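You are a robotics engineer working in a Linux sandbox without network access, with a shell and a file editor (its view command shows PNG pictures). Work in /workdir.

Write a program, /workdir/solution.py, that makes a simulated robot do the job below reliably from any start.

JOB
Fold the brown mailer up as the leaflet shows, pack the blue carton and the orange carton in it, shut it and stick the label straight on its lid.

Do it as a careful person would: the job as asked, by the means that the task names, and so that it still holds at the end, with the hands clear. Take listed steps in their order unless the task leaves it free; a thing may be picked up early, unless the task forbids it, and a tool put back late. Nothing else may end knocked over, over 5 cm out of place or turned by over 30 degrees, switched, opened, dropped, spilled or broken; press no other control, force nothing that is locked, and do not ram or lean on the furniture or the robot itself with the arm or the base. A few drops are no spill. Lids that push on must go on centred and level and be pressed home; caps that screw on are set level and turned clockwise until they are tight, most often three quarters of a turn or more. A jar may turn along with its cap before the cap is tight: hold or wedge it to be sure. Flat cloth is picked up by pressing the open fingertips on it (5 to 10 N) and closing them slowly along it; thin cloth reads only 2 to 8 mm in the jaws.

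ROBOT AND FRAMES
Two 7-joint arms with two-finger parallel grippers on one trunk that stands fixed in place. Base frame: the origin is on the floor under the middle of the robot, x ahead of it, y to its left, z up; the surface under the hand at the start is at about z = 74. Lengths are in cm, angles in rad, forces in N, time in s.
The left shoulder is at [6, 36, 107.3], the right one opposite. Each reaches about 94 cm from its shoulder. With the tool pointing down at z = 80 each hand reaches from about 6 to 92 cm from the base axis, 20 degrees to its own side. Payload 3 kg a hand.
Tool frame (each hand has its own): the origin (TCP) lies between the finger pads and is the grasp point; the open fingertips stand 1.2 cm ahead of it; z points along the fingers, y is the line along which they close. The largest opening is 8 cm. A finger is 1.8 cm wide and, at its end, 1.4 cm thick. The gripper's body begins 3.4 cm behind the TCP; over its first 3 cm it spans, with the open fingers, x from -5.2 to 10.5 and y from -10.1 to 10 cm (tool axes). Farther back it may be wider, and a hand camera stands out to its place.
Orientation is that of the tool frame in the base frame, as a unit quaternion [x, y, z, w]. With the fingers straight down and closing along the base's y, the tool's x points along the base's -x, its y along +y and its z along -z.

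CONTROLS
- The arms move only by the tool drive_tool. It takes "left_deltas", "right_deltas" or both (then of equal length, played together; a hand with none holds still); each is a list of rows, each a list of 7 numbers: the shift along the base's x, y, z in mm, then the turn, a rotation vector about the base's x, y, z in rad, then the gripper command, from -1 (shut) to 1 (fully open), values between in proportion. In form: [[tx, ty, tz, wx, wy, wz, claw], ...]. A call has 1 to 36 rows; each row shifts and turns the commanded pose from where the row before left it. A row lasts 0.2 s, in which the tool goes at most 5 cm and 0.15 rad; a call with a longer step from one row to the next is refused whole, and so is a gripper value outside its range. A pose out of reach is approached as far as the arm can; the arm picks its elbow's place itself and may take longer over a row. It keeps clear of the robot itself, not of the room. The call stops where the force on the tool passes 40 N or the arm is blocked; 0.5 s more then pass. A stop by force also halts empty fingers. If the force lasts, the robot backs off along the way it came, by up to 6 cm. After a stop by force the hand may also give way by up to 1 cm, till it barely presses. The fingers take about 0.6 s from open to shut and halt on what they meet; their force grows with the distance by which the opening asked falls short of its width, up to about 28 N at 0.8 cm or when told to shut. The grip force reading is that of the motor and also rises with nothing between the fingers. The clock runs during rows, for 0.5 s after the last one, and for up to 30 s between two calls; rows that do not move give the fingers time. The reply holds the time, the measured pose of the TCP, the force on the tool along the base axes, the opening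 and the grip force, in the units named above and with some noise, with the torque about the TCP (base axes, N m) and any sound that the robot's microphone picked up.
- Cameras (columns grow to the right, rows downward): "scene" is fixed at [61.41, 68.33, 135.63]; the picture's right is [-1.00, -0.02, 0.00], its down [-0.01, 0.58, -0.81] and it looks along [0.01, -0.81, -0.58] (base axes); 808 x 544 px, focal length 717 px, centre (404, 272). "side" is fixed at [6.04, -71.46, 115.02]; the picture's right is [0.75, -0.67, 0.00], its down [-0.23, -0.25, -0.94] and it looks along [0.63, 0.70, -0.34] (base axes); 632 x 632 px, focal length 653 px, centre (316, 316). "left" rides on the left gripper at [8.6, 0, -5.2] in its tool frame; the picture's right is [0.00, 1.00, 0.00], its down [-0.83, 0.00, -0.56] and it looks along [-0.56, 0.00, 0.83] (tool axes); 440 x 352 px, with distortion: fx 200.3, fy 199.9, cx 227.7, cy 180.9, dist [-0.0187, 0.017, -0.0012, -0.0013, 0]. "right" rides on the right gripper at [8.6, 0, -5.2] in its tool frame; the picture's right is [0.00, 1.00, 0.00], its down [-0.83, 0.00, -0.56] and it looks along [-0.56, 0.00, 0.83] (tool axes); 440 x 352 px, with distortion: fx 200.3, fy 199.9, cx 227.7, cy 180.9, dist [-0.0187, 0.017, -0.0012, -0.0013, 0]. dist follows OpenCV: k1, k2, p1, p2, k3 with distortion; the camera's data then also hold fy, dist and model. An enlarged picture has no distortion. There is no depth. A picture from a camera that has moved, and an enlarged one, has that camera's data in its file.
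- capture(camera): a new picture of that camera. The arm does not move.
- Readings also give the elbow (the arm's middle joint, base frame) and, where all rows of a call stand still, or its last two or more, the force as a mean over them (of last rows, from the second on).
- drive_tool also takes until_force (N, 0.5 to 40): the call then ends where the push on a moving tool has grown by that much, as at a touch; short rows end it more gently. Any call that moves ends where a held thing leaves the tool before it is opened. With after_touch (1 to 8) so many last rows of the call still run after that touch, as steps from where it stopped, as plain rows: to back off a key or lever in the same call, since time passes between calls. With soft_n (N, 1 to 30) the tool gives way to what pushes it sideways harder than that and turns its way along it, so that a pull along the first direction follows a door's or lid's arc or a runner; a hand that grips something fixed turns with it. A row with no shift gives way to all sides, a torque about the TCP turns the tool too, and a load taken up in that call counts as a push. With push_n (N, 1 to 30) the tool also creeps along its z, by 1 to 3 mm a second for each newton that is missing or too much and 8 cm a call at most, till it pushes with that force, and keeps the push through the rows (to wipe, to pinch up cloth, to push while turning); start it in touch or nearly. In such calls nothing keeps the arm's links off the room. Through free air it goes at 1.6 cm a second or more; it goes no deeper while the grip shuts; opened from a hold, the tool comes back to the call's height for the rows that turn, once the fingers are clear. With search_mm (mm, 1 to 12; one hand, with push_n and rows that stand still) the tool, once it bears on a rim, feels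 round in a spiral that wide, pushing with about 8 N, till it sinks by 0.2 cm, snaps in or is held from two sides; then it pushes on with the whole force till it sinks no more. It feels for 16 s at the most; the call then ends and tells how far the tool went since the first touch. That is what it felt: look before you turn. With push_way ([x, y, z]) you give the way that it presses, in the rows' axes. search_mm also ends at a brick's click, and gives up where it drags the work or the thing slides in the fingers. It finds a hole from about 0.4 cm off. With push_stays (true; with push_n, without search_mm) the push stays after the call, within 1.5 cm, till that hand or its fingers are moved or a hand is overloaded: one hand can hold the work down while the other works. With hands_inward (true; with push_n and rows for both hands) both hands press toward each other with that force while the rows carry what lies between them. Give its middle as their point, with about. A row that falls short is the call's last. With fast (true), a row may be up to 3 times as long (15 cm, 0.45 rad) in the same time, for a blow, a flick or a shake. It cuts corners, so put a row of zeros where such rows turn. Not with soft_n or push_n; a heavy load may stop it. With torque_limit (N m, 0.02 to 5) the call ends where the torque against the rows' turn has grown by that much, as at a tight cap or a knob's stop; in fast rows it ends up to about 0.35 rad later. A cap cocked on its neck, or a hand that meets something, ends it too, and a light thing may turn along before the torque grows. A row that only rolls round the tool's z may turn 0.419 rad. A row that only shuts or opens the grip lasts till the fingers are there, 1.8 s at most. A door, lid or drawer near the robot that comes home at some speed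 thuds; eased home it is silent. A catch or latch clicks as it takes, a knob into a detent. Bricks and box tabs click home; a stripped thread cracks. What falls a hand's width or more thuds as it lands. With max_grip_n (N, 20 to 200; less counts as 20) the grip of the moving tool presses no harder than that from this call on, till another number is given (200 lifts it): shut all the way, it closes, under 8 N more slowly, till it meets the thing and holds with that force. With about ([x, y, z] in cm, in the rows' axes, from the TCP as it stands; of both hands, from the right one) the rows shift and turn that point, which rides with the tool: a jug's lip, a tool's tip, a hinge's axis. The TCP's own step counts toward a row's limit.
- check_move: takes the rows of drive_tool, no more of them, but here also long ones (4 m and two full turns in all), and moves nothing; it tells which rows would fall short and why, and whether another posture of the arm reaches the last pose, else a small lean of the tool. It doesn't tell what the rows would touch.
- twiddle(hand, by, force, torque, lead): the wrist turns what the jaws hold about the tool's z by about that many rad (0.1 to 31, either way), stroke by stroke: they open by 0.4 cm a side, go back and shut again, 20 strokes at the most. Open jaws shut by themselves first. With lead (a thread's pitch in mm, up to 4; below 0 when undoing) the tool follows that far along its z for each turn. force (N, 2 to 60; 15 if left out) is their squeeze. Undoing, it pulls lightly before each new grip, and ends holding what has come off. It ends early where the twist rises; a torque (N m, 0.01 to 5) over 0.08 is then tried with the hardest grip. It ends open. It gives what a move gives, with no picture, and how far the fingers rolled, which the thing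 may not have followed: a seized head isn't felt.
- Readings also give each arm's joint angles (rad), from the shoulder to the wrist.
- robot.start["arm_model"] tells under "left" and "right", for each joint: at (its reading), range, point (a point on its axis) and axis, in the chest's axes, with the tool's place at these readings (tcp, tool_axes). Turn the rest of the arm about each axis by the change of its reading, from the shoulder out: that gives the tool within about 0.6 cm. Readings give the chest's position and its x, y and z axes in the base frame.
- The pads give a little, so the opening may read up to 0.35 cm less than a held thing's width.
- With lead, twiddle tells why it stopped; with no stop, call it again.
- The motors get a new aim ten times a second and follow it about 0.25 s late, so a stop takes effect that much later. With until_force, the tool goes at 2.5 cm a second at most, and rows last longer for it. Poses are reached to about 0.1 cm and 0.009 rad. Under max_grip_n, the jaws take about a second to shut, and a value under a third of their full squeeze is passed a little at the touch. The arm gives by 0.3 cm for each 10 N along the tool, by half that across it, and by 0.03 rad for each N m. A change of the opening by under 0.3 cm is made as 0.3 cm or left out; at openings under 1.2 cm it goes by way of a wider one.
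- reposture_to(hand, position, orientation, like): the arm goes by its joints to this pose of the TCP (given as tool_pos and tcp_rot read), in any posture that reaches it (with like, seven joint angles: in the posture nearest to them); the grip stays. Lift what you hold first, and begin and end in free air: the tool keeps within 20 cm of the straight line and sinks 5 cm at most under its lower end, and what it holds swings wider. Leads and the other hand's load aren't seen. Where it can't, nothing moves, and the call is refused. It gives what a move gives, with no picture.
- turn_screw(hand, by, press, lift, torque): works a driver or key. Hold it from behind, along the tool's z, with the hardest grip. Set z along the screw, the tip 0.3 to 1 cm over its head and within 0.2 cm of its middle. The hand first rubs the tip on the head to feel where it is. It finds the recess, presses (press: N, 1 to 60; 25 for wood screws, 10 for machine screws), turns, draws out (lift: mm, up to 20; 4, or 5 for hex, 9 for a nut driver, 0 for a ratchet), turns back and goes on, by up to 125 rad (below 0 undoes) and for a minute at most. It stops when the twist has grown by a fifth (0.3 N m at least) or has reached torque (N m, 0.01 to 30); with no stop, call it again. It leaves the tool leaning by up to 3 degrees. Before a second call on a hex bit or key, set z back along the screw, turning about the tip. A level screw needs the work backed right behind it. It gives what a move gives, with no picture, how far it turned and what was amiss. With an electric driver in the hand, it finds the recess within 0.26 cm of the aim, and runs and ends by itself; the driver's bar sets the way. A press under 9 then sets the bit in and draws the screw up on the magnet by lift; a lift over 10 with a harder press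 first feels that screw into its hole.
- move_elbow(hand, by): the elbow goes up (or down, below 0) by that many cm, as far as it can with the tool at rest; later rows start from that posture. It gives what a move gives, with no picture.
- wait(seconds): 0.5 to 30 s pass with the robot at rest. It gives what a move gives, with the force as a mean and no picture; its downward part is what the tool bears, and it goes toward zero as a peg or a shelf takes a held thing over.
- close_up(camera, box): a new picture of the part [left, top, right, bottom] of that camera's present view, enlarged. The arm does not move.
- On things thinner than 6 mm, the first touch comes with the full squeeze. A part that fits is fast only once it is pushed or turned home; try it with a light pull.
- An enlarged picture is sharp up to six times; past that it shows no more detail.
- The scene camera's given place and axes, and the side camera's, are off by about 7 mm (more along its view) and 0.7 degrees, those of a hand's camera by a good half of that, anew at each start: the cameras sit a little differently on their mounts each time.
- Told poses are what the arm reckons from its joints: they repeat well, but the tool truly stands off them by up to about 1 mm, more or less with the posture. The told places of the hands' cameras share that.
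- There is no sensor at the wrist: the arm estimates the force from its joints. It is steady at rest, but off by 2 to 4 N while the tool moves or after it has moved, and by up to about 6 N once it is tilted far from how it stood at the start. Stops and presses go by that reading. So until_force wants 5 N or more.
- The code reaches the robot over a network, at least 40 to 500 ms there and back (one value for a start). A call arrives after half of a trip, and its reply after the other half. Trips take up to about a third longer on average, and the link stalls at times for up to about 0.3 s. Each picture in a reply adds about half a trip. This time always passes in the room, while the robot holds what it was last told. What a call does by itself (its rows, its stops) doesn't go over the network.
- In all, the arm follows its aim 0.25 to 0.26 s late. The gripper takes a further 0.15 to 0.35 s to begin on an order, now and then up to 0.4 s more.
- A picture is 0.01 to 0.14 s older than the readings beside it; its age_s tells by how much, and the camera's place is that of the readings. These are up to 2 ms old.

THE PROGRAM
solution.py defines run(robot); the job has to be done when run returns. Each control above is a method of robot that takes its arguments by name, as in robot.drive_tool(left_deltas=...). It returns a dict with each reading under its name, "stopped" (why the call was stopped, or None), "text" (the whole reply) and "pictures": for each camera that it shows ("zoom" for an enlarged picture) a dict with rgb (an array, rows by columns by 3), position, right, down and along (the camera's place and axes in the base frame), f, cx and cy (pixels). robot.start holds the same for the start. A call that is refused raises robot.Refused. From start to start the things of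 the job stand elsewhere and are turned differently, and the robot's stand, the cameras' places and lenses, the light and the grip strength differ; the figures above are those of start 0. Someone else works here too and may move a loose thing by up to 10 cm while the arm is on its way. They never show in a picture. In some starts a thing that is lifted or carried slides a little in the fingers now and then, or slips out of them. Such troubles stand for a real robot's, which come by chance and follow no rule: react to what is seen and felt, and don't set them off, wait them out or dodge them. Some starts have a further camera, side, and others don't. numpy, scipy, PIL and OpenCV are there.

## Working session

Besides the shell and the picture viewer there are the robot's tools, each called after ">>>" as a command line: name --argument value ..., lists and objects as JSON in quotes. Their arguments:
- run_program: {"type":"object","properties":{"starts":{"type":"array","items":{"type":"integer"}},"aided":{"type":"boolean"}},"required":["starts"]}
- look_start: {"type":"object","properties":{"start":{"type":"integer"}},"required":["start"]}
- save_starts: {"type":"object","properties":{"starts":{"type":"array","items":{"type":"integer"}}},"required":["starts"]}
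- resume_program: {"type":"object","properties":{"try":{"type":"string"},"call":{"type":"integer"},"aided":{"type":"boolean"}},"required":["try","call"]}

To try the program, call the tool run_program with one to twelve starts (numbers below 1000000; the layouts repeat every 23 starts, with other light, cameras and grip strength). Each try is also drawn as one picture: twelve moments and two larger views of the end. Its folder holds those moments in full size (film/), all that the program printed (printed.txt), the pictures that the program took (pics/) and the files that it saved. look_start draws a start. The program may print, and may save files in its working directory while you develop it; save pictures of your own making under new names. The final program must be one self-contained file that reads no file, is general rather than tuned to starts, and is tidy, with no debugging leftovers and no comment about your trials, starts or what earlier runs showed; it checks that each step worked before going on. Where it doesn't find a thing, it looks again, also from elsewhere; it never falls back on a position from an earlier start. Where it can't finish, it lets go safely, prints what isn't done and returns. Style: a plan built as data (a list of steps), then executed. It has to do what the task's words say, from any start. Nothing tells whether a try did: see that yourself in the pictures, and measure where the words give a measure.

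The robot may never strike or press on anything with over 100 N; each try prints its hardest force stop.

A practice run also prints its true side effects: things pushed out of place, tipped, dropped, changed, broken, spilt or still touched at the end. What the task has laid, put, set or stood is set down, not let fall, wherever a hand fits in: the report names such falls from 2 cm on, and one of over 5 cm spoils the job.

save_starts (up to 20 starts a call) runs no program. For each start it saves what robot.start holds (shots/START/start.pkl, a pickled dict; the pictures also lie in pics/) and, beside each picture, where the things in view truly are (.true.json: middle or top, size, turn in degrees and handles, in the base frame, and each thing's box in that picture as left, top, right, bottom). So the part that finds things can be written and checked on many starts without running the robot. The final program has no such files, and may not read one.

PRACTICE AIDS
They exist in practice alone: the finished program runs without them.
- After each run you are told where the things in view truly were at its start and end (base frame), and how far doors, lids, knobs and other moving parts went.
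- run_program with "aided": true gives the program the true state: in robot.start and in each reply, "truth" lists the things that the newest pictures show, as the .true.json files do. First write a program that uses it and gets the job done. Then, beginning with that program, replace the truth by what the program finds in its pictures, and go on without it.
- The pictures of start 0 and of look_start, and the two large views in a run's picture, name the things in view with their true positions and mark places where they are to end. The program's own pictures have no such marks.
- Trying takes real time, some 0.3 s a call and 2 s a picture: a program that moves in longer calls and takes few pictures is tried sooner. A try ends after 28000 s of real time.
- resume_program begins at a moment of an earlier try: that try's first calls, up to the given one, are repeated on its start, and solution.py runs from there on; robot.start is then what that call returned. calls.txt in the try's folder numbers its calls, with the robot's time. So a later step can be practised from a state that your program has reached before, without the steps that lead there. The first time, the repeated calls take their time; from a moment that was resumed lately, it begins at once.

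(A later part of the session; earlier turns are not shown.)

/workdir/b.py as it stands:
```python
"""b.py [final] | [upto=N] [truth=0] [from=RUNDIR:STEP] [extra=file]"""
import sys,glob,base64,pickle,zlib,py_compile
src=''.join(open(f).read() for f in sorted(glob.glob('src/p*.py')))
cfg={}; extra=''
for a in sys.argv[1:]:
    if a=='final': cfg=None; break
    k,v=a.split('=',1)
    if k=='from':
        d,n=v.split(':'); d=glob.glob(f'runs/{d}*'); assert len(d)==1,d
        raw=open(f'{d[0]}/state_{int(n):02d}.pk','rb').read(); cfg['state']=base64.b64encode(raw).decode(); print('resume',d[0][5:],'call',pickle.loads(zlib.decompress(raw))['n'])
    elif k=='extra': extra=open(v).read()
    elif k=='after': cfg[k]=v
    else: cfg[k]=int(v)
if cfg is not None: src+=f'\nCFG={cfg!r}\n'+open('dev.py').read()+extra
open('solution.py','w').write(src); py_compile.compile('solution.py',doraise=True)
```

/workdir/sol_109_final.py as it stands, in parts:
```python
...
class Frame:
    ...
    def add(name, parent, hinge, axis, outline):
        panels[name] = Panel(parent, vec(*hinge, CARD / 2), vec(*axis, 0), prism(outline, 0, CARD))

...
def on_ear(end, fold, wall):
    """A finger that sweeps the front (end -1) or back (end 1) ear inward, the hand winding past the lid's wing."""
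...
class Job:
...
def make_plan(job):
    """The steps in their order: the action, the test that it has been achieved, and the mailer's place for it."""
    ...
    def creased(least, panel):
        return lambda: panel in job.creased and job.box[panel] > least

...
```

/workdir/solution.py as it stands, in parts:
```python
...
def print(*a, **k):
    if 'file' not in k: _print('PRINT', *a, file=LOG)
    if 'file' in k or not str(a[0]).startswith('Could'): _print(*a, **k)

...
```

```bash
cd /workdir; cat runs/114_start439/log.txt | cut -c1-200
```

```text
front 86.04192739103303
    begin fw=85.6 Rfe=-12.7 Ro=0.0 Rt=0.1 Rbe=89.7 bw=88.9 [58.3, -8.2, 74.2] -90.0 L [-1.7, 1.8, 15.8] R [0.2, -0.3, -0.9]
1 342s  L[-2,2,17]w8.0 R[-2,-1,0]w0.0 fw=86 bw=89 Lfe=-13 Lbe=-23 Rfe=-13 Rbe=90 Rw=8 M=(58.3,-8.2,0.2,-90) B=(76.7,-32.9,1.1,91) O=(58.7,-42.0,1.1,90) Lb=(63.8,31.1,7.5,-115)
2 347s  L[-2,2,16]w8.0 R[-1,0,-1]w0.0 Rfe=48 M=(58.5,-8.2,0.2,-90)
3 348s  L[0,1,3]w8.0 
4 353s go_home:1163<look:1269 L[0,0,0]w8.0 R[-1,-1,1]w8.0 
5 355s go_home:1171<look:1269 L[0,0,1]w8.0 
6 357s go_home:1171<look:1269 R[0,-1,0]w8.0 
LOOK 357s err [-0.    0.15  0.38] Rfe=48 Rbe=90
9 364s fold_side:1558 L[0,2,2]w8.0 
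10 366s fold_side:1558 R[-1,-1,0]w8.0 
11 369s take_wall:1204<fold_side:1559 L[0,0,1]w6.0 fw=79 bw=79
13 372s take_wall:1206<fold_side:1559 L[-1,2,1]w2.0 
14 374s take_wall:1207<fold_side:1559 L[-1,2,1]w0.3 fw=88 M=(58.4,-8.1,0.2,-90)
15 377s nudge_lid:1581<fold_side:1565 R[1,-2,2]w0.0 M=(58.5,-8.1,0.2,-90)
16 381s nudge_lid:1582<fold_side:1565 R[5,-4,2]w0.0 fw=89 bw=92 l=4 Rw=16 M=(58.2,-8.2,0.3,-91,t2)
17 384s nudge_lid:1583<fold_side:1565 R[-1,-2,0]w0.0 fw=88 bw=90 l=1 Rw=10 M=(58.5,-8.1,0.2,-90)
18 387s hook_flap:1597<fold_side:1568 R[0,-1,1]w4.5 bw=88
19 390s hook_flap:1598<fold_side:1568 L[0,1,2]w0.3 R[-2,-1,0]w4.5 fw=81 Lo=4 Lt=2 Li=2 M=(58.4,-7.6,4.4,-90,t16)
20 392s hook_flap:1599<fold_side:1568 R[-1,0,0]w4.5 fw=82 Ro=3 Rt=1 Ri=1 M=(58.5,-7.6,4.4,-89,t16)
21 394s hook_flap:1601<fold_side:1568 L[-1,5,8]w0.3 R[0,-2,-1]w3.6 fw=87 Lfe=-12 Lo=6 Lt=1 Ro=8 Rt=73 Ri=10 M=(58.6,-8.4,1.1,-89,t6)
22 400s hook_flap:1603<fold_side:1568 R[-1,0,0]w2.3 fw=88 Lo=5 Ro=0 Rt=43 M=(58.6,-8.5,0.9,-90,t5)
23 403s hook_flap:1604<fold_side:1568 R[-1,-2,-1]w2.3 Lbe=-22 Ri=0
24 406s fold_side:1571 R[-1,-2,1]w6.0 Ro=5 Rt=102 Ri=9 M=(58.6,-8.5,0.8,-90,t5)
25 411s fold_side:1573 R[0,-1,3]w2.8 bw=87 Lo=1 Rfe=94 Rbe=94 Ro=0 Rt=149 Ri=8 M=(58.5,-8.0,0.2,-89)
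26 413s press_side:1624<lock_side:1609 R[-2,-1,2]w2.3 Rfe=99 Rbe=99 Rt=154 Ri=7 M=(58.5,-8.1,0.1,-89)
27 417s press_side:1626<lock_side:1609 R[0,0,5]w0.3 Rfe=92 Rbe=92 Rt=113 Ri=53 M=(58.5,-8.1,0.2,-90)
28 419s press_side:1629<lock_side:1609 R[-2,-2,1]w0.6 Rfe=93 Rbe=93 Ro=-1 Rt=120 Ri=45
29 422s press_side:1630<lock_side:1609 R[-10,0,28]w0.7 Rfe=96 Rbe=95 Ro=0 Rt=116 Ri=68 M=(58.5,-8.1,0.1,-90)
30 423s press_side:1631<lock_side:1609 R[-5,2,14]w0.7 Rfe=97 Rbe=94 Rt=117 Ri=67 M=(58.4,-8.1,0.1,-90)
31 425s leave_wall:1213<lock_side:1611 L[1,1,1]w2.0 R[-5,2,14]w0.7 M=(58.5,-8.1,0.1,-90)
32 427s leave_wall:1214<lock_side:1611 L[0,1,1]w2.0 R[-4,2,14]w0.7 
33 429s lock_side:1613<fold_side:1576 L[1,2,1]w0.0 R[-2,3,14]w0.7 
34 432s lock_side:1614<fold_side:1576 L[3,2,2]w0.0 R[-5,2,13]w0.7 l=10 Lw=5 Ro=1 Rt=116 Rw=3 M=(58.0,-8.1,0.3,-87,t1)
35 433s press_side:1624<lock_side:1615 R[-1,-2,1]w2.3 l=2 Lw=2 Rfe=99 Rbe=95 Ro=0 Rt=122 Ri=61 Rw=6 M=(57.3,-9.0,0.2,-83)
36 438s press_side:1626<lock_side:1615 R[0,-2,0]w0.4 bw=86 l=1 Rbe=96 Ri=60 M=(57.0,-9.0,0.2,-82)
37 439s press_side:1629<lock_side:1615 R[0,-2,0]w0.8 fw=87 bw=85 Rt=123
38 442s press_side:1630<lock_side:1615 R[-12,-6,29]w0.9 Rfe=97 Rbe=94 Rt=124 Ri=59 M=(57.0,-9.0,0.1,-82)
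39 443s press_side:1631<lock_side:1615 R[-5,-3,14]w0.8 fw=86 Rt=126 Ri=57
40 446s lock_side:1616<fold_side:1576 L[1,1,1]w0.0 R[-4,-3,14]w0.8 
41 448s take_wall:1204<lock_side:1617 L[0,1,1]w6.0 R[-6,-2,15]w0.8 Lo=0
TROUBLE the mailer has moved
43 450s let_go:1187 L[0,1,2]w7.5 R[-4,-2,14]w0.8 
44 452s let_go:1188 L[0,1,0]w7.5 R[-5,-4,14]w0.8 
45 455s let_go:1187 R[-1,0,2]w2.3 fw=84 Rfe=92 Rbe=92 Rt=128 Ri=55 M=(57.0,-9.3,0.1,-82)
46 457s let_go:1188 R[0,-2,0]w2.3 Lw=1 Rfe=91 M=(57.0,-9.3,0.2,-82)
47 461s go_home:1163<look:1269 L[1,1,2]w8.0 R[-1,-2,0]w8.0 Li=1
48 463s go_home:1171<look:1269 L[0,0,1]w8.0 
LOOK 463s err [ 0.04 -0.01  0.2 ] bw=85 Rfe=91(-6) Rbe=92(-7) Rt=128(-25) Ri=55(+35)
    end fw=83.9 Rfe=91.4 Ro=-0.1 Rt=127.5 Rbe=92.0 bw=85.1 [57.0, -9.3, 74.2] -82.0 L [0.4, -0.1, 1.4] R [-0.5, -1.1, 1.0]
```

```bash
cd /workdir; python3 b.py final; diff sol_109_final.py solution.py; python3 -m pyflakes solution.py 2>&1 | head; awk 'length>124' solution.py | wc -l; cp solution.py sol_115_final.py; python3 -c "
import solution as S, numpy as np
class J(S.Job):
    def __init__(s): s.box={'right front ear':80,'right back ear':80}; s.creased={'right back ear'}; s.places={}
j=J(); p=S.make_plan(j); print(p[8].title,p[8].done()); j.creased.add('right front ear'); print(p[8].done(), p[4].done(), p[14].done(), p[20].done())
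for f in (-28,0,30,60,105,145): print(f,S.on_ear(-1,f,85).at.round(2))"
```

```text
768c768,771
<     """A finger that sweeps the front (end -1) or back (end 1) ear inward, the hand winding past the lid's wing."""
---
>     """A finger that sweeps the front (end -1) or back (end 1) ear inward.
> 
>     In front it starts low and rises, which keeps the ear's tip off the flap; at the back it winds past the lid's wing.
>     """
775c778
<         reach, height = 3.6, np.interp(fold, [30, 105, 150], [1.7, 2.6, 2.2])
---
>         reach, height = np.interp(fold, [5, 105], [4.1, 3.6]), np.interp(fold, [5, 105, 150], [0.9, 2.6, 2.2])
1292a1296,1302
>     def is_folded(self, least, *panels):
>         return all(self.box.get(panel, 0) > least for panel in panels)
> 
>     def is_creased(self, least, *panels):
>         """The panels have been bent all the way, and are seen to stay folded."""
>         return self.creased.issuperset(panels) and self.is_folded(least, *panels)
> 
1508c1518
<         if self.box[f"{hand} back ear"] <= SQUARE_ENOUGH:
---
>         if not self.is_creased(SQUARE_ENOUGH, f"{hand} back ear"):
1521a1532
>         self.creased.add(f"{hand} back ear")
1529a1541
>         self.creased.add(f"{hand} front ear")
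1604a1617
>             self.take_wall(holder, SIDE_GRIP)
1607,1608c1620
<         if self.here(holder).at[2] < 6:
<             self.leave_wall(holder)
---
>         self.leave_wall(holder)
1631a1644
>         self.creased.add(f"{hand} wing")
1756c1769
<         return lambda: all(job.box.get(panel, 0) > least for panel in panels)
---
>         return partial(job.is_folded, least, *panels)
1758,1759c1771,1772
<     def creased(least, panel):
<         return lambda: panel in job.creased and job.box[panel] > least
---
>     def creased(least, *panels):
>         return partial(job.is_creased, least, *panels)
1772c1785
<                   folded(SQUARE_ENOUGH, f"{side} front ear", f"{side} back ear"), "bench") for side in HANDS[::-1]]
---
>                   creased(SQUARE_ENOUGH, f"{side} front ear", f"{side} back ear"), "bench") for side in HANDS[::-1]]
1777c1790
<     plan += [Step(f"fold the {side} wing", partial(job.fold_wing, side), folded(SQUARE_ENOUGH, f"{side} wing"),
---
>     plan += [Step(f"fold the {side} wing", partial(job.fold_wing, side), creased(SQUARE_ENOUGH, f"{side} wing"),
python3.13: No module named pyflakes
2
fold the right ears in False
True False False False
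-28 [11.33 -8.87  2.34]
0 [12.78 -6.67  2.34]
30 [13.14 -4.84  2.76]
60 [12.25 -3.14  3.27]
105 [ 9.52 -1.62  4.04]
145 [ 6.89 -2.29  3.68]
```

>>> run_program --starts '[459,460,461,462,463,464,465,466,467,468,469,470]'

```text
start 459: the program ran to its end; ended at 913 s after 385 calls; force stops 0; side effects: none; picture: runs/115_start459/film.png
truly, at the start (base frame, cm): brown mailer middle [67.6, -6.8, 74.1], turned 44.0 degrees; blue carton middle [75.2, -34.5, 75.1], turned -40.0 degrees; brown mailer inside top [67.3, -6.5, 74.3], turned 44.0 degrees; orange carton middle [55.2, -30.7, 75.1], turned 101.0 degrees; label middle [77.2, 30.5, 81.5], turned -93.0 degrees; brown mailer tuck flap middle [51.3, 10.1, 74.1], turned to -0.0 degrees (shut 90.0, open 0.0); brown mailer lid middle [56.5, 4.7, 74.1], turned to -0.0 degrees (shut 90.0, open 0.0); brown mailer right lid wing middle [63.3, 11.5, 74.1], turned to 0.0 degrees (shut 90.0, open 0.0); brown mailer left lid wing middle [49.5, -2.0, 74.1], turned to 0.0 degrees (shut 90.0, open 0.0); brown mailer left inner wall middle [55.1, -18.9, 74.1], turned to 0.0 degrees (shut 90.0, open 0.0); brown mailer back wall middle [62.0, -1.0, 74.1], turned to -0.0 degrees (shut 90.0, open 0.0); brown mailer right back ear middle [69.9, 6.5, 74.1], turned to 0.0 degrees (shut 90.0, open 0.0); brown mailer left wall top middle [57.2, -16.9, 74.1], turned to 0.0 degrees (shut 90.0, open 0.0); brown mailer left outer wall middle [59.4, -14.8, 74.1], turned to -0.0 degrees (shut 90.0, open 0.0); brown mailer left back ear middle [54.3, -8.7, 74.1], turned to 0.0 degrees (shut 90.0, open 0.0); brown mailer left front ear middle [65.4, -20.0, 74.1], turned to -0.0 degrees (shut 90.0, open 0.0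)
truly, at the end (base frame, cm): brown mailer middle [58.4, 8.2, 74.1], turned -90.0 degrees; blue carton middle [58.6, 12.0, 75.4], turned -91.0 degrees; brown mailer inside top [58.8, 8.2, 74.3], turned -90.0 degrees; orange carton middle [58.6, 5.6, 75.4], turned 91.0 degrees; label middle [58.6, 5.1, 79.4], turned -90.0 degrees; brown mailer right wall top middle [58.4, -0.4, 79.5], turned to 90.0 degrees (shut 90.0, open 0.0); brown mailer left wall top middle [58.3, 16.7, 79.5], turned to 90.5 degrees (shut 90.0, open 0.0); brown mailer right back ear middle [61.4, -0.3, 76.6], turned to 89.5 degrees (shut 90.0, open 0.0); brown mailer left back ear middle [61.3, 16.7, 76.6], turned to 89.5 degrees (shut 90.0, open 0.0); brown mailer right outer wall middle [58.4, -0.7, 76.8], turned to 89.5 degrees (shut 90.0, open 0.0); brown mailer left outer wall middle [58.3, 17.0, 76.8], turned to 89.5 degrees (shut 90.0, open 0.0); brown mailer right lid wing middle [58.4, 0.4, 77.3], turned to 88.8 degrees (shut 90.0, open 0.0); brown mailer left lid wing middle [58.4, 15.9, 77.3], turned to 88.8 degrees (shut 90.0, open 0.0); brown mailer right inner wall middle [58.4, 0.0, 76.8], turned to 89.2 degrees (shut 90.0, open 0.0); brown mailer left inner wall middle [58.3, 16.3, 76.8], turned to 88.7 degrees (shut 90.0, open 0.0); brown mailer right front ear middle [55.3, -0.4, 76.7], turned to 89.5 degrees (shut 90.0, open 0.0)
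truly, parts that move: brown mailer tuck flap turns from 90 (shut) to 0 (open) degrees: -0 at the start, -0 to 112.7 on the way, 88 at the end; brown mailer lid turns from 90 (shut) to 0 (open) degrees: -0 at the start, -20.8 to 91.5 on the way, 91.5 at the end; brown mailer right lid wing turns from 90 (shut) to 0 (open) degrees: 0 at the start, -10.8 to 155 on the way, 88.8 at the end; brown mailer left lid wing turns from 90 (shut) to 0 (open) degrees: 0 at the start, 0 to 151.1 on the way, 88.8 at the end; brown mailer left inner wall turns from 90 (shut) to 0 (open) degrees: 0 at the start, -1.2 to 100 on the way, 88.7 at the end; brown mailer back wall turns from 90 (shut) to 0 (open) degrees: -0 at the start, -0.1 to 153 on the way, 91 at the end; brown mailer right back ear turns from 90 (shut) to 0 (open) degrees: 0 at the start, -46.8 to 149.5 on the way, 89.5 at the end; brown mailer left wall top turns from 90 (shut) to 0 (open) degrees: 0 at the start, -1.3 to 98.1 on the way, 90.5 at the end
The mailer is folded, packed, shut and labelled.

start 460: the program ran to its end; ended at 795 s after 380 calls; force stops 0; side effects: none; picture: runs/115_start460/film.png
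truly, at the start (base frame, cm): brown mailer middle [59.4, -3.4, 74.1], turned -157.0 degrees; blue carton middle [61.6, -42.2, 75.1], turned 76.0 degrees; brown mailer inside top [59.6, -3.8, 74.3], turned -157.0 degrees; orange carton middle [51.9, -35.5, 75.1], turned 75.0 degrees; label middle [69.2, 24.1, 81.5], turned -77.0 degrees; brown mailer right lid wing middle [56.7, -21.9, 74.1], turned to 0.0 degrees (shut 90.0, open 0.0); brown mailer right back ear middle [52.5, -14.9, 74.1], turned to 0.0 degrees (shut 90.0, open 0.0); brown mailer lid middle [65.6, -18.1, 74.1], turned to -0.0 degrees (shut 90.0, open 0.0); brown mailer tuck flap middle [68.5, -25.1, 74.1], turned to -0.0 degrees (shut 90.0, open 0.0); brown mailer right inner wall middle [43.3, -10.1, 74.1], turned to -0.0 degrees (shut 90.0, open 0.0); brown mailer right wall top middle [46.0, -9.0, 74.1], turned to -0.0 degrees (shut 90.0, open 0.0); label feeder middle [73.6, 25.2, 77.7], turned -77.0 degrees; brown mailer right outer wall middle [48.8, -7.9, 74.1], turned to -0.0 degrees (shut 90.0, open 0.0); brown mailer back wall middle [62.5, -10.9, 74.1], turned to -0.0 degrees (shut 90.0, open 0.0); brown mailer left front ear middle [66.4, 8.1, 74.1], turned to -0.0 degrees (shut 90.0, open 0.0); brown mailer front wall middle [56.3, 4.0, 74.1], turned to 0.0 degrees (shut 90.0, open 0.0)
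truly, at the end (base frame, cm): brown mailer middle [57.5, -5.0, 74.1], turned -90.0 degrees; blue carton middle [57.8, -1.1, 75.4], turned 90.0 degrees; brown mailer inside top [57.9, -5.0, 74.3], turned -90.0 degrees; orange carton middle [57.9, -7.5, 75.4], turned 90.0 degrees; label middle [57.7, -8.0, 79.4], turned -90.0 degrees; label feeder middle [73.6, 25.2, 77.7], turned -77.0 degrees; brown mailer left wall top middle [57.5, 3.6, 79.5], turned to 89.8 degrees (shut 90.0, open 0.0); brown mailer right wall top middle [57.4, -13.5, 79.5], turned to 90.2 degrees (shut 90.0, open 0.0); brown mailer left back ear middle [60.5, 3.5, 76.6], turned to 89.5 degrees (shut 90.0, open 0.0); brown mailer right back ear middle [60.4, -13.5, 76.6], turned to 89.5 degrees (shut 90.0, open 0.0); brown mailer left outer wall middle [57.5, 3.9, 76.8], turned to 89.5 degrees (shut 90.0, open 0.0); brown mailer right outer wall middle [57.4, -13.8, 76.8], turned to 89.5 degrees (shut 90.0, open 0.0); brown mailer left lid wing middle [57.5, 2.8, 77.3], turned to 88.8 degrees (shut 90.0, open 0.0); brown mailer left inner wall middle [57.5, 3.2, 76.9], turned to 89.4 degrees (shut 90.0, open 0.0); brown mailer right lid wing middle [57.5, -12.7, 77.3], turned to 88.8 degrees (shut 90.0, open 0.0); brown mailer right inner wall middle [57.4, -13.1, 76.8], turned to 89.0 degrees (shut 90.0, open 0.0)
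truly, parts that move: brown mailer right lid wing turns from 90 (shut) to 0 (open) degrees: 0 at the start, -11 to 153.9 on the way, 88.8 at the end; brown mailer right back ear turns from 90 (shut) to 0 (open) degrees: 0 at the start, -44.5 to 149.6 on the way, 89.5 at the end; brown mailer lid turns from 90 (shut) to 0 (open) degrees: -0 at the start, -20.3 to 91.5 on the way, 91.5 at the end; brown mailer tuck flap turns from 90 (shut) to 0 (open) degrees: -0 at the start, -0 to 111.5 on the way, 88 at the end; brown mailer right inner wall turns from 90 (shut) to 0 (open) degrees: -0 at the start, -0.3 to 99.6 on the way, 89 at the end; brown mailer right wall top turns from 90 (shut) to 0 (open) degrees: -0 at the start, -0.4 to 99.1 on the way, 90.2 at the end; brown mailer right outer wall turns from 90 (shut) to 0 (open) degrees: -0 at the start, -0.2 to 90.5 on the way, 89.5 at the end; brown mailer back wall turns from 90 (shut) to 0 (open) degrees: -0 at the start, -0 to 152.4 on the way, 90.9 at the end
The mailer is folded, packed, shut and labelled.

start 461: the program ran to its end; ended at 850 s after 370 calls; force stops 0; side effects: none; picture: runs/115_start461/film.png
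truly, at the start (base frame, cm): brown mailer middle [58.5, 5.5, 74.1], turned -61.0 degrees; blue carton middle [60.8, -22.2, 75.1], turned 29.0 degrees; brown mailer inside top [58.8, 5.7, 74.3], turned -61.0 degrees; orange carton middle [73.6, -24.1, 75.1], turned 130.0 degrees; label middle [70.2, 33.8, 81.5], turned -70.0 degrees; brown mailer left back ear middle [60.2, 18.8, 74.1], turned to 0.0 degrees (shut 90.0, open 0.0); brown mailer left lid wing middle [67.9, 21.7, 74.1], turned to 0.0 degrees (shut 90.0, open 0.0); brown mailer left outer wall middle [52.9, 15.6, 74.1], turned to -0.0 degrees (shut 90.0, open 0.0); brown mailer left wall top middle [51.5, 18.2, 74.1], turned to 0.0 degrees (shut 90.0, open 0.0); brown mailer back wall middle [65.5, 9.4, 74.1], turned to -0.0 degrees (shut 90.0, open 0.0); brown mailer left inner wall middle [50.1, 20.8, 74.1], turned to 0.0 degrees (shut 90.0, open 0.0); brown mailer lid middle [72.5, 13.2, 74.1], turned to -0.0 degrees (shut 90.0, open 0.0); label feeder middle [74.4, 35.4, 77.7], turned -70.0 degrees; brown mailer tuck flap middle [79.0, 16.8, 74.1], turned to -0.0 degrees (shut 90.0, open 0.0); brown mailer left front ear middle [46.3, 11.2, 74.1], turned to -0.0 degrees (shut 90.0, open 0.0); brown mailer right lid wing middle [77.2, 4.8, 74.1], turned to 0.0 degrees (shut 90.0, open 0.0)
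truly, at the end (base frame, cm): brown mailer middle [57.5, 4.1, 74.1], turned -90.0 degrees; blue carton middle [58.0, 8.1, 75.4], turned -91.0 degrees; brown mailer inside top [57.9, 4.1, 74.3], turned -90.0 degrees; orange carton middle [57.9, 1.6, 75.4], turned 90.0 degrees; label middle [57.7, 1.0, 79.4], turned -90.0 degrees; label feeder middle [74.4, 35.4, 77.7], turned -70.0 degrees; brown mailer right wall top middle [57.5, -4.4, 79.5], turned to 90.0 degrees (shut 90.0, open 0.0); brown mailer left wall top middle [57.4, 12.6, 79.5], turned to 90.1 degrees (shut 90.0, open 0.0); brown mailer right back ear middle [60.5, -4.4, 76.6], turned to 89.5 degrees (shut 90.0, open 0.0); brown mailer left back ear middle [60.4, 12.6, 76.6], turned to 89.5 degrees (shut 90.0, open 0.0); brown mailer right outer wall middle [57.5, -4.8, 76.8], turned to 89.5 degrees (shut 90.0, open 0.0); brown mailer left outer wall middle [57.4, 12.9, 76.8], turned to 89.5 degrees (shut 90.0, open 0.0); brown mailer right lid wing middle [57.5, -3.7, 77.3], turned to 88.8 degrees (shut 90.0, open 0.0); brown mailer left lid wing middle [57.4, 11.8, 77.3], turned to 88.8 degrees (shut 90.0, open 0.0); brown mailer right inner wall middle [57.5, -4.1, 76.9], turned to 89.2 degrees (shut 90.0, open 0.0); brown mailer left inner wall middle [57.4, 12.2, 76.8], turned to 89.1 degrees (shut 90.0, open 0.0)
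truly, parts that move: brown mailer left back ear turns from 90 (shut) to 0 (open) degrees: 0 at the start, -46.3 to 150.1 on the way, 89.5 at the end; brown mailer left lid wing turns from 90 (shut) to 0 (open) degrees: 0 at the start, 0 to 152.7 on the way, 88.8 at the end; brown mailer left outer wall turns from 90 (shut) to 0 (open) degrees: -0 at the start, -0.1 to 90.5 on the way, 89.5 at the end; brown mailer left wall top turns from 90 (shut) to 0 (open) degrees: 0 at the start, -0.5 to 98.1 on the way, 90.1 at the end; brown mailer back wall turns from 90 (shut) to 0 (open) degrees: -0 at the start, -0 to 152.9 on the way, 91 at the end; brown mailer left inner wall turns from 90 (shut) to 0 (open) degrees: 0 at the start, 0 to 99.4 on the way, 89.1 at the end; brown mailer lid turns from 90 (shut) to 0 (open) degrees: -0 at the start, -20.5 to 91.5 on the way, 91.5 at the end; brown mailer tuck flap turns from 90 (shut) to 0 (open) degrees: -0 at the start, -0 to 109.3 on the way, 88 at the end
The mailer is folded, packed, shut and labelled.

start 462: the program ran to its end; ended at 824 s after 383 calls; force stops 0; side effects: none; picture: runs/115_start462/film.png
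truly, at the start (base frame, cm): brown mailer middle [58.9, -1.4, 74.1], turned -84.0 degrees; blue carton middle [77.7, -18.1, 75.1], turned 65.0 degrees; brown mailer inside top [59.3, -1.3, 74.3], turned -84.0 degrees; orange carton middle [58.6, -36.1, 75.1], turned 85.0 degrees; label middle [63.8, 31.1, 81.5], turned -115.0 degrees; label feeder middle [67.9, 29.2, 77.7], turned -115.0 degrees; brown mailer left inner wall middle [57.0, 16.0, 74.1], turned to 0.0 degrees (shut 90.0, open 0.0); brown mailer left wall top middle [57.3, 13.1, 74.1], turned to 0.0 degrees (shut 90.0, open 0.0); brown mailer left back ear middle [65.5, 10.3, 74.1], turned to 0.0 degrees (shut 90.0, open 0.0); brown mailer left outer wall middle [57.6, 10.1, 74.1], turned to -0.0 degrees (shut 90.0, open 0.0); brown mailer right front ear middle [52.2, -13.0, 74.1], turned to -0.0 degrees (shut 90.0, open 0.0); brown mailer left lid wing middle [73.8, 10.0, 74.1], turned to 0.0 degrees (shut 90.0, open 0.0); brown mailer right inner wall middle [60.7, -18.7, 74.1], turned to 0.0 degrees (shut 90.0, open 0.0); brown mailer right wall top middle [60.4, -15.8, 74.1], turned to 0.0 degrees (shut 90.0, open 0.0); brown mailer right outer wall middle [60.1, -12.8, 74.1], turned to -0.0 degrees (shut 90.0, open 0.0); brown mailer left front ear middle [49.8, 8.6, 74.1], turned to -0.0 degrees (shut 90.0, open 0.0)
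truly, at the end (base frame, cm): brown mailer middle [57.2, -5.2, 74.1], turned -90.0 degrees; blue carton middle [57.4, -0.5, 75.4], turned 90.0 degrees; brown mailer inside top [57.6, -5.2, 74.3], turned -90.0 degrees; orange carton middle [57.4, -7.6, 75.4], turned 90.0 degrees; label middle [57.6, -8.3, 79.4], turned -90.0 degrees; label feeder middle [67.9, 29.2, 77.7], turned -115.0 degrees; brown mailer left wall top middle [57.1, 3.3, 79.5], turned to 89.8 degrees (shut 90.0, open 0.0); brown mailer right wall top middle [57.2, -13.7, 79.5], turned to 89.9 degrees (shut 90.0, open 0.0); brown mailer left back ear middle [60.1, 3.3, 76.6], turned to 89.5 degrees (shut 90.0, open 0.0); brown mailer right back ear middle [60.2, -13.7, 76.6], turned to 89.5 degrees (shut 90.0, open 0.0); brown mailer left outer wall middle [57.1, 3.7, 76.8], turned to 89.5 degrees (shut 90.0, open 0.0); brown mailer right outer wall middle [57.2, -14.0, 76.8], turned to 89.5 degrees (shut 90.0, open 0.0); brown mailer left lid wing middle [57.2, 2.5, 77.3], turned to 88.8 degrees (shut 90.0, open 0.0); brown mailer right lid wing middle [57.3, -12.9, 77.3], turned to 88.8 degrees (shut 90.0, open 0.0); brown mailer left inner wall middle [57.1, 2.9, 76.9], turned to 89.4 degrees (shut 90.0, open 0.0); brown mailer right inner wall middle [57.2, -13.3, 76.9], turned to 89.3 degrees (shut 90.0, open 0.0)
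truly, parts that move: brown mailer left inner wall turns from 90 (shut) to 0 (open) degrees: 0 at the start, 0 to 97.4 on the way, 89.4 at the end; brown mailer left wall top turns from 90 (shut) to 0 (open) degrees: 0 at the start, -0.5 to 98.4 on the way, 89.8 at the end; brown mailer left back ear turns from 90 (shut) to 0 (open) degrees: 0 at the start, -46.6 to 150.3 on the way, 89.5 at the end; brown mailer left outer wall turns from 90 (shut) to 0 (open) degrees: -0 at the start, -0.2 to 90.5 on the way, 89.5 at the end; brown mailer right front ear turns from 90 (shut) to 0 (open) degrees: -0 at the start, -28.5 to 142.7 on the way, 89.5 at the end; brown mailer left lid wing turns from 90 (shut) to 0 (open) degrees: 0 at the start, 0 to 152.3 on the way, 88.8 at the end; brown mailer right inner wall turns from 90 (shut) to 0 (open) degrees: 0 at the start, 0 to 97.4 on the way, 89.3 at the end; brown mailer right wall top turns from 90 (shut) to 0 (open) degrees: 0 at the start, -0.4 to 98.8 on the way, 89.9 at the end
The mailer is folded, packed, shut and labelled.

start 463: the program ran to its end; ended at 903 s after 372 calls; force stops 1, the hardest at 40 N; side effects: none; picture: runs/115_start463/film.png
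truly, at the start (base frame, cm): brown mailer middle [64.2, 0.5, 74.1], turned 61.0 degrees; blue carton middle [71.0, -18.9, 75.1], turned -33.0 degrees; brown mailer inside top [63.8, 0.7, 74.3], turned 61.0 degrees; orange carton middle [74.5, -32.8, 75.1], turned 35.0 degrees; label middle [79.2, 35.7, 81.5], turned -124.0 degrees; brown mailer left inner wall middle [55.7, -14.7, 74.1], turned to 0.0 degrees (shut 90.0, open 0.0); brown mailer left wall top middle [57.1, -12.1, 74.1], turned to 0.0 degrees (shut 90.0, open 0.0); brown mailer right lid wing middle [54.8, 16.7, 74.1], turned to 0.0 degrees (shut 90.0, open 0.0); brown mailer right back ear middle [62.5, 13.8, 74.1], turned to 0.0 degrees (shut 90.0, open 0.0); brown mailer left outer wall middle [58.5, -9.5, 74.1], turned to -0.0 degrees (shut 90.0, open 0.0); brown mailer left back ear middle [52.0, -5.1, 74.1], turned to 0.0 degrees (shut 90.0, open 0.0); brown mailer right inner wall middle [72.7, 15.7, 74.1], turned to 0.0 degrees (shut 90.0, open 0.0); brown mailer right wall top middle [71.2, 13.2, 74.1], turned to 0.0 degrees (shut 90.0, open 0.0); brown mailer left front ear middle [65.8, -12.8, 74.1], turned to -0.0 degrees (shut 90.0, open 0.0); label feeder middle [83.0, 33.2, 77.7], turned -124.0 degrees; brown mailer right outer wall middle [69.8, 10.5, 74.1], turned to -0.0 degrees (shut 90.0, open 0.0)
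truly, at the end (base frame, cm): brown mailer middle [58.2, 8.1, 74.1], turned -90.0 degrees; blue carton middle [58.4, 12.5, 75.4], turned -90.0 degrees; brown mailer inside top [58.6, 8.1, 74.3], turned -90.0 degrees; orange carton middle [58.3, 5.7, 75.4], turned -90.0 degrees; label middle [58.4, 4.8, 79.4], turned -90.0 degrees; brown mailer right wall top middle [58.2, -0.5, 79.5], turned to 89.7 degrees (shut 90.0, open 0.0); brown mailer left wall top middle [58.2, 16.6, 79.5], turned to 89.7 degrees (shut 90.0, open 0.0); brown mailer right back ear middle [61.2, -0.5, 76.6], turned to 89.5 degrees (shut 90.0, open 0.0); brown mailer right outer wall middle [58.2, -0.8, 76.8], turned to 89.5 degrees (shut 90.0, open 0.0); brown mailer left back ear middle [61.2, 16.6, 76.6], turned to 89.5 degrees (shut 90.0, open 0.0); brown mailer left outer wall middle [58.2, 16.9, 76.8], turned to 89.5 degrees (shut 90.0, open 0.0); brown mailer right lid wing middle [58.2, 0.3, 77.3], turned to 88.8 degrees (shut 90.0, open 0.0); brown mailer right inner wall middle [58.2, -0.1, 76.9], turned to 89.5 degrees (shut 90.0, open 0.0); brown mailer left lid wing middle [58.3, 15.8, 77.3], turned to 88.8 degrees (shut 90.0, open 0.0); brown mailer left inner wall middle [58.2, 16.2, 76.9], turned to 89.5 degrees (shut 90.0, open 0.0); brown mailer right front ear middle [55.1, -0.4, 76.7], turned to 89.5 degrees (shut 90.0, open 0.0)
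truly, parts that move: brown mailer left inner wall turns from 90 (shut) to 0 (open) degrees: 0 at the start, -0.1 to 108.2 on the way, 89.5 at the end; brown mailer left wall top turns from 90 (shut) to 0 (open) degrees: 0 at the start, -0.6 to 98.9 on the way, 89.7 at the end; brown mailer right lid wing turns from 90 (shut) to 0 (open) degrees: 0 at the start, -10.7 to 153.1 on the way, 88.8 at the end; brown mailer right back ear turns from 90 (shut) to 0 (open) degrees: 0 at the start, -46 to 147.3 on the way, 89.5 at the end; brown mailer left outer wall turns from 90 (shut) to 0 (open) degrees: -0 at the start, -2.6 to 90.5 on the way, 89.5 at the end; brown mailer left back ear turns from 90 (shut) to 0 (open) degrees: 0 at the start, -46 to 150 on the way, 89.5 at the end; brown mailer right inner wall turns from 90 (shut) to 0 (open) degrees: 0 at the start, 0 to 99.9 on the way, 89.5 at the end; brown mailer right wall top turns from 90 (shut) to 0 (open) degrees: 0 at the start, -0.4 to 98.3 on the way, 89.7 at the end
The mailer is folded, packed, shut and labelled.

start 464: the program ran to its end; ended at 831 s after 414 calls; force stops 0; side effects: none; picture: runs/115_start464/film.png
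truly, at the start (base frame, cm): brown mailer middle [63.9, -4.0, 74.1], turned 173.0 degrees; blue carton middle [71.9, -36.9, 75.1], turned -72.0 degrees; brown mailer inside top [63.8, -4.4, 74.3], turned 173.0 degrees; orange carton middle [55.6, -39.4, 75.1], turned -176.0 degrees; label middle [74.3, 19.5, 81.5], turned -61.0 degrees; brown mailer right front ear middle [54.1, 5.1, 74.1], turned to -0.0 degrees (shut 90.0, open 0.0); brown mailer front wall middle [64.8, 3.9, 74.1], turned to 0.0 degrees (shut 90.0, open 0.0); brown mailer right outer wall middle [52.4, -2.6, 74.1], turned to -0.0 degrees (shut 90.0, open 0.0); brown mailer right wall top middle [49.5, -2.3, 74.1], turned to 0.0 degrees (shut 90.0, open 0.0); brown mailer right inner wall middle [46.6, -1.9, 74.1], turned to 0.0 degrees (shut 90.0, open 0.0); brown mailer tuck flap middle [61.0, -27.3, 74.1], turned to -0.0 degrees (shut 90.0, open 0.0); brown mailer right lid wing middle [52.4, -18.8, 74.1], turned to 0.0 degrees (shut 90.0, open 0.0); brown mailer right back ear middle [52.1, -10.6, 74.1], turned to 0.0 degrees (shut 90.0, open 0.0); brown mailer lid middle [61.9, -19.9, 74.1], turned to -0.0 degrees (shut 90.0, open 0.0); brown mailer left front ear middle [75.6, 2.5, 74.1], turned to -0.0 degrees (shut 90.0, open 0.0); label feeder middle [78.3, 21.7, 77.7], turned -61.0 degrees
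truly, at the end (base frame, cm): brown mailer middle [57.0, -4.9, 74.1], turned -90.0 degrees; blue carton middle [57.6, -0.8, 75.4], turned -89.0 degrees; brown mailer inside top [57.4, -4.9, 74.3], turned -90.0 degrees; orange carton middle [57.7, -7.5, 75.4], turned -89.0 degrees; label middle [57.3, -8.0, 79.4], turned -90.0 degrees; brown mailer left wall top middle [57.0, 3.6, 79.5], turned to 89.6 degrees (shut 90.0, open 0.0); brown mailer right wall top middle [57.1, -13.5, 79.5], turned to 89.9 degrees (shut 90.0, open 0.0); label feeder middle [78.3, 21.7, 77.7], turned -60.0 degrees; brown mailer left back ear middle [60.0, 3.6, 76.6], turned to 89.5 degrees (shut 90.0, open 0.0); brown mailer right back ear middle [60.1, -13.4, 76.6], turned to 89.5 degrees (shut 90.0, open 0.0); brown mailer left outer wall middle [57.0, 3.9, 76.8], turned to 89.5 degrees (shut 90.0, open 0.0); brown mailer right outer wall middle [57.1, -13.8, 76.8], turned to 89.5 degrees (shut 90.0, open 0.0); brown mailer left lid wing middle [57.1, 2.8, 77.3], turned to 88.8 degrees (shut 90.0, open 0.0); brown mailer left inner wall middle [57.0, 3.2, 76.9], turned to 89.6 degrees (shut 90.0, open 0.0); brown mailer right lid wing middle [57.1, -12.7, 77.3], turned to 88.8 degrees (shut 90.0, open 0.0); brown mailer right inner wall middle [57.1, -13.1, 76.9], turned to 89.4 degrees (shut 90.0, open 0.0)
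truly, parts that move: brown mailer right front ear turns from 90 (shut) to 0 (open) degrees: -0 at the start, -30.2 to 139.2 on the way, 89.5 at the end; brown mailer front wall turns from 90 (shut) to 0 (open) degrees: 0 at the start, 0 to 147.5 on the way, 89.4 at the end; brown mailer right outer wall turns from 90 (shut) to 0 (open) degrees: -0 at the start, -0.3 to 90.5 on the way, 89.5 at the end; brown mailer right wall top turns from 90 (shut) to 0 (open) degrees: 0 at the start, -1 to 99 on the way, 89.9 at the end; brown mailer right inner wall turns from 90 (shut) to 0 (open) degrees: 0 at the start, -0.9 to 98.8 on the way, 89.4 at the end; brown mailer tuck flap turns from 90 (shut) to 0 (open) degrees: -0 at the start, -0 to 113.4 on the way, 88 at the end; brown mailer right lid wing turns from 90 (shut) to 0 (open) degrees: 0 at the start, -11.2 to 152.7 on the way, 88.8 at the end; brown mailer right back ear turns from 90 (shut) to 0 (open) degrees: 0 at the start, -46.7 to 149.2 on the way, 89.5 at the end
Could not pack the blue carton this time: the carton is not in the fingers.
Could not pack the orange carton this time: the carton is not in the fingers.
The mailer is folded, packed, shut and labelled.

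start 465: the program ran to its end; ended at 834 s after 381 calls; force stops 0; side effects: none; picture: runs/115_start465/film.png
truly, at the start (base frame, cm): brown mailer middle [61.5, -18.7, 74.1], turned -90.0 degrees; blue carton middle [87.7, -40.8, 75.1], turned -156.0 degrees; brown mailer inside top [61.9, -18.7, 74.3], turned -90.0 degrees; orange carton middle [70.3, -44.8, 75.1], turned -93.0 degrees; label middle [59.9, 14.6, 81.5], turned -105.0 degrees; brown mailer right front ear middle [53.6, -29.6, 74.1], turned to -0.0 degrees (shut 90.0, open 0.0); label feeder middle [64.3, 13.4, 77.7], turned -105.0 degrees; brown mailer left inner wall middle [61.3, -1.3, 74.1], turned to 0.0 degrees (shut 90.0, open 0.0); brown mailer left front ear middle [53.5, -7.9, 74.1], turned to -0.0 degrees (shut 90.0, open 0.0); brown mailer left wall top middle [61.4, -4.2, 74.1], turned to 0.0 degrees (shut 90.0, open 0.0); brown mailer right wall top middle [61.6, -33.2, 74.1], turned to 0.0 degrees (shut 90.0, open 0.0); brown mailer right inner wall middle [61.6, -36.1, 74.1], turned to 0.0 degrees (shut 90.0, open 0.0); brown mailer right outer wall middle [61.5, -30.2, 74.1], turned to -0.0 degrees (shut 90.0, open 0.0); brown mailer front wall middle [53.4, -18.7, 74.1], turned to 0.0 degrees (shut 90.0, open 0.0); brown mailer left outer wall middle [61.4, -7.2, 74.1], turned to -0.0 degrees (shut 90.0, open 0.0); brown mailer left back ear middle [69.3, -7.8, 74.1], turned to 0.0 degrees (shut 90.0, open 0.0)
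truly, at the end (base frame, cm): brown mailer middle [57.1, -6.1, 74.1], turned -90.0 degrees; blue carton middle [57.5, -1.6, 75.4], turned 89.0 degrees; brown mailer inside top [57.5, -6.2, 74.3], turned -90.0 degrees; orange carton middle [57.4, -8.6, 75.4], turned -91.0 degrees; label middle [57.4, -9.2, 79.4], turned -90.0 degrees; label feeder middle [64.3, 13.4, 77.7], turned -105.0 degrees; brown mailer right wall top middle [57.1, -14.7, 79.4], turned to 90.7 degrees (shut 90.0, open 0.0); brown mailer left wall top middle [57.2, 2.4, 79.5], turned to 90.0 degrees (shut 90.0, open 0.0); brown mailer right back ear middle [60.1, -14.7, 76.6], turned to 89.5 degrees (shut 90.0, open 0.0); brown mailer right outer wall middle [57.1, -15.0, 76.8], turned to 89.5 degrees (shut 90.0, open 0.0); brown mailer left back ear middle [60.2, 2.3, 76.6], turned to 89.5 degrees (shut 90.0, open 0.0); brown mailer left outer wall middle [57.2, 2.7, 76.8], turned to 89.5 degrees (shut 90.0, open 0.0); brown mailer right lid wing middle [57.1, -13.9, 77.3], turned to 88.8 degrees (shut 90.0, open 0.0); brown mailer right inner wall middle [57.1, -14.3, 76.8], turned to 88.6 degrees (shut 90.0, open 0.0); brown mailer left lid wing middle [57.2, 1.6, 77.3], turned to 88.8 degrees (shut 90.0, open 0.0); brown mailer left inner wall middle [57.2, 2.0, 76.9], turned to 89.2 degrees (shut 90.0, open 0.0)
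truly, parts that move: brown mailer right front ear turns from 90 (shut) to 0 (open) degrees: -0 at the start, -37.3 to 145.4 on the way, 89.5 at the end; brown mailer left inner wall turns from 90 (shut) to 0 (open) degrees: 0 at the start, 0 to 98.7 on the way, 89.2 at the end; brown mailer left front ear turns from 90 (shut) to 0 (open) degrees: -0 at the start, -37.3 to 144.8 on the way, 89.5 at the end; brown mailer left wall top turns from 90 (shut) to 0 (open) degrees: 0 at the start, -0.5 to 98.2 on the way, 90 at the end; brown mailer right wall top turns from 90 (shut) to 0 (open) degrees: 0 at the start, -0.4 to 99.2 on the way, 90.7 at the end; brown mailer right inner wall turns from 90 (shut) to 0 (open) degrees: 0 at the start, 0 to 97.9 on the way, 88.6 at the end; brown mailer right outer wall turns from 90 (shut) to 0 (open) degrees: -0 at the start, -0.9 to 90.5 on the way, 89.5 at the end; brown mailer front wall turns from 90 (shut) to 0 (open) degrees: 0 at the start, 0 to 149.3 on the way, 89.4 at the end
The mailer is folded, packed, shut and labelled.

start 466: the program ran to its end; ended at 791 s after 396 calls; force stops 0; side effects: none; picture: runs/115_start466/film.png
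truly, at the start (base frame, cm): brown mailer middle [64.8, -10.6, 74.1], turned -123.0 degrees; blue carton middle [91.1, -35.6, 75.1], turned 12.0 degrees; brown mailer inside top [65.2, -10.8, 74.3], turned -123.0 degrees; orange carton middle [68.2, -38.1, 75.1], turned 36.0 degrees; label middle [71.3, 21.8, 81.5], turned -62.0 degrees; brown mailer front wall middle [58.1, -6.3, 74.1], turned to 0.0 degrees (shut 90.0, open 0.0); brown mailer left front ear middle [64.1, 2.8, 74.1], turned to -0.0 degrees (shut 90.0, open 0.0); brown mailer right inner wall middle [55.4, -25.2, 74.1], turned to 0.0 degrees (shut 90.0, open 0.0); brown mailer right wall top middle [57.0, -22.8, 74.1], turned to 0.0 degrees (shut 90.0, open 0.0); brown mailer right outer wall middle [58.6, -20.3, 74.1], turned to -0.0 degrees (shut 90.0, open 0.0); brown mailer right front ear middle [52.3, -15.4, 74.1], turned to -0.0 degrees (shut 90.0, open 0.0); brown mailer right back ear middle [65.6, -24.0, 74.1], turned to 0.0 degrees (shut 90.0, open 0.0); brown mailer left outer wall middle [71.1, -0.9, 74.1], turned to -0.0 degrees (shut 90.0, open 0.0); brown mailer left wall top middle [72.7, 1.6, 74.1], turned to 0.0 degrees (shut 90.0, open 0.0); brown mailer left inner wall middle [74.3, 4.0, 74.1], turned to 0.0 degrees (shut 90.0, open 0.0); brown mailer right lid wing middle [73.1, -27.4, 74.1], turned to 0.0 degrees (shut 90.0, open 0.0)
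truly, at the end (base frame, cm): brown mailer middle [56.6, -6.4, 74.1], turned -90.0 degrees; blue carton middle [57.0, -1.8, 75.4], turned -91.0 degrees; brown mailer inside top [57.0, -6.4, 74.3], turned -90.0 degrees; orange carton middle [57.0, -8.8, 75.4], turned 89.0 degrees; label middle [56.8, -9.7, 79.4], turned -89.0 degrees; label feeder middle [75.3, 24.0, 77.7], turned -62.0 degrees; brown mailer right wall top middle [56.6, -14.9, 79.5], turned to 89.8 degrees (shut 90.0, open 0.0); brown mailer left wall top middle [56.6, 2.2, 79.5], turned to 89.7 degrees (shut 90.0, open 0.0); brown mailer right back ear middle [59.7, -14.9, 76.6], turned to 89.5 degrees (shut 90.0, open 0.0); brown mailer left back ear middle [59.6, 2.2, 76.6], turned to 89.5 degrees (shut 90.0, open 0.0); brown mailer right outer wall middle [56.7, -15.2, 76.8], turned to 89.5 degrees (shut 90.0, open 0.0); brown mailer left outer wall middle [56.6, 2.5, 76.8], turned to 89.5 degrees (shut 90.0, open 0.0); brown mailer right lid wing middle [56.7, -14.1, 77.3], turned to 88.8 degrees (shut 90.0, open 0.0); brown mailer right inner wall middle [56.6, -14.5, 76.9], turned to 89.4 degrees (shut 90.0, open 0.0); brown mailer left lid wing middle [56.6, 1.4, 77.3], turned to 88.8 degrees (shut 90.0, open 0.0); brown mailer left inner wall middle [56.6, 1.8, 76.9], turned to 89.6 degrees (shut 90.0, open 0.0)
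truly, parts that move: brown mailer front wall turns from 90 (shut) to 0 (open) degrees: 0 at the start, 0 to 147 on the way, 89.4 at the end; brown mailer left front ear turns from 90 (shut) to 0 (open) degrees: -0 at the start, -28.7 to 147.2 on the way, 89.5 at the end; brown mailer right inner wall turns from 90 (shut) to 0 (open) degrees: 0 at the start, 0 to 99.4 on the way, 89.4 at the end; brown mailer right wall top turns from 90 (shut) to 0 (open) degrees: 0 at the start, -0.4 to 99.1 on the way, 89.8 at the end; brown mailer right outer wall turns from 90 (shut) to 0 (open) degrees: -0 at the start, -0 to 90.5 on the way, 89.5 at the end; brown mailer right front ear turns from 90 (shut) to 0 (open) degrees: -0 at the start, -28.7 to 145.4 on the way, 89.5 at the end; brown mailer right back ear turns from 90 (shut) to 0 (open) degrees: 0 at the start, -48.5 to 151.5 on the way, 89.5 at the end; brown mailer left outer wall turns from 90 (shut) to 0 (open) degrees: -0 at the start, -0.2 to 90.5 on the way, 89.5 at the end
The mailer is folded, packed, shut and labelled.

start 467: the program ran to its end; ended at 839 s after 395 calls; force stops 1, the hardest at 40 N; side effects: none; picture: runs/115_start467/film.png
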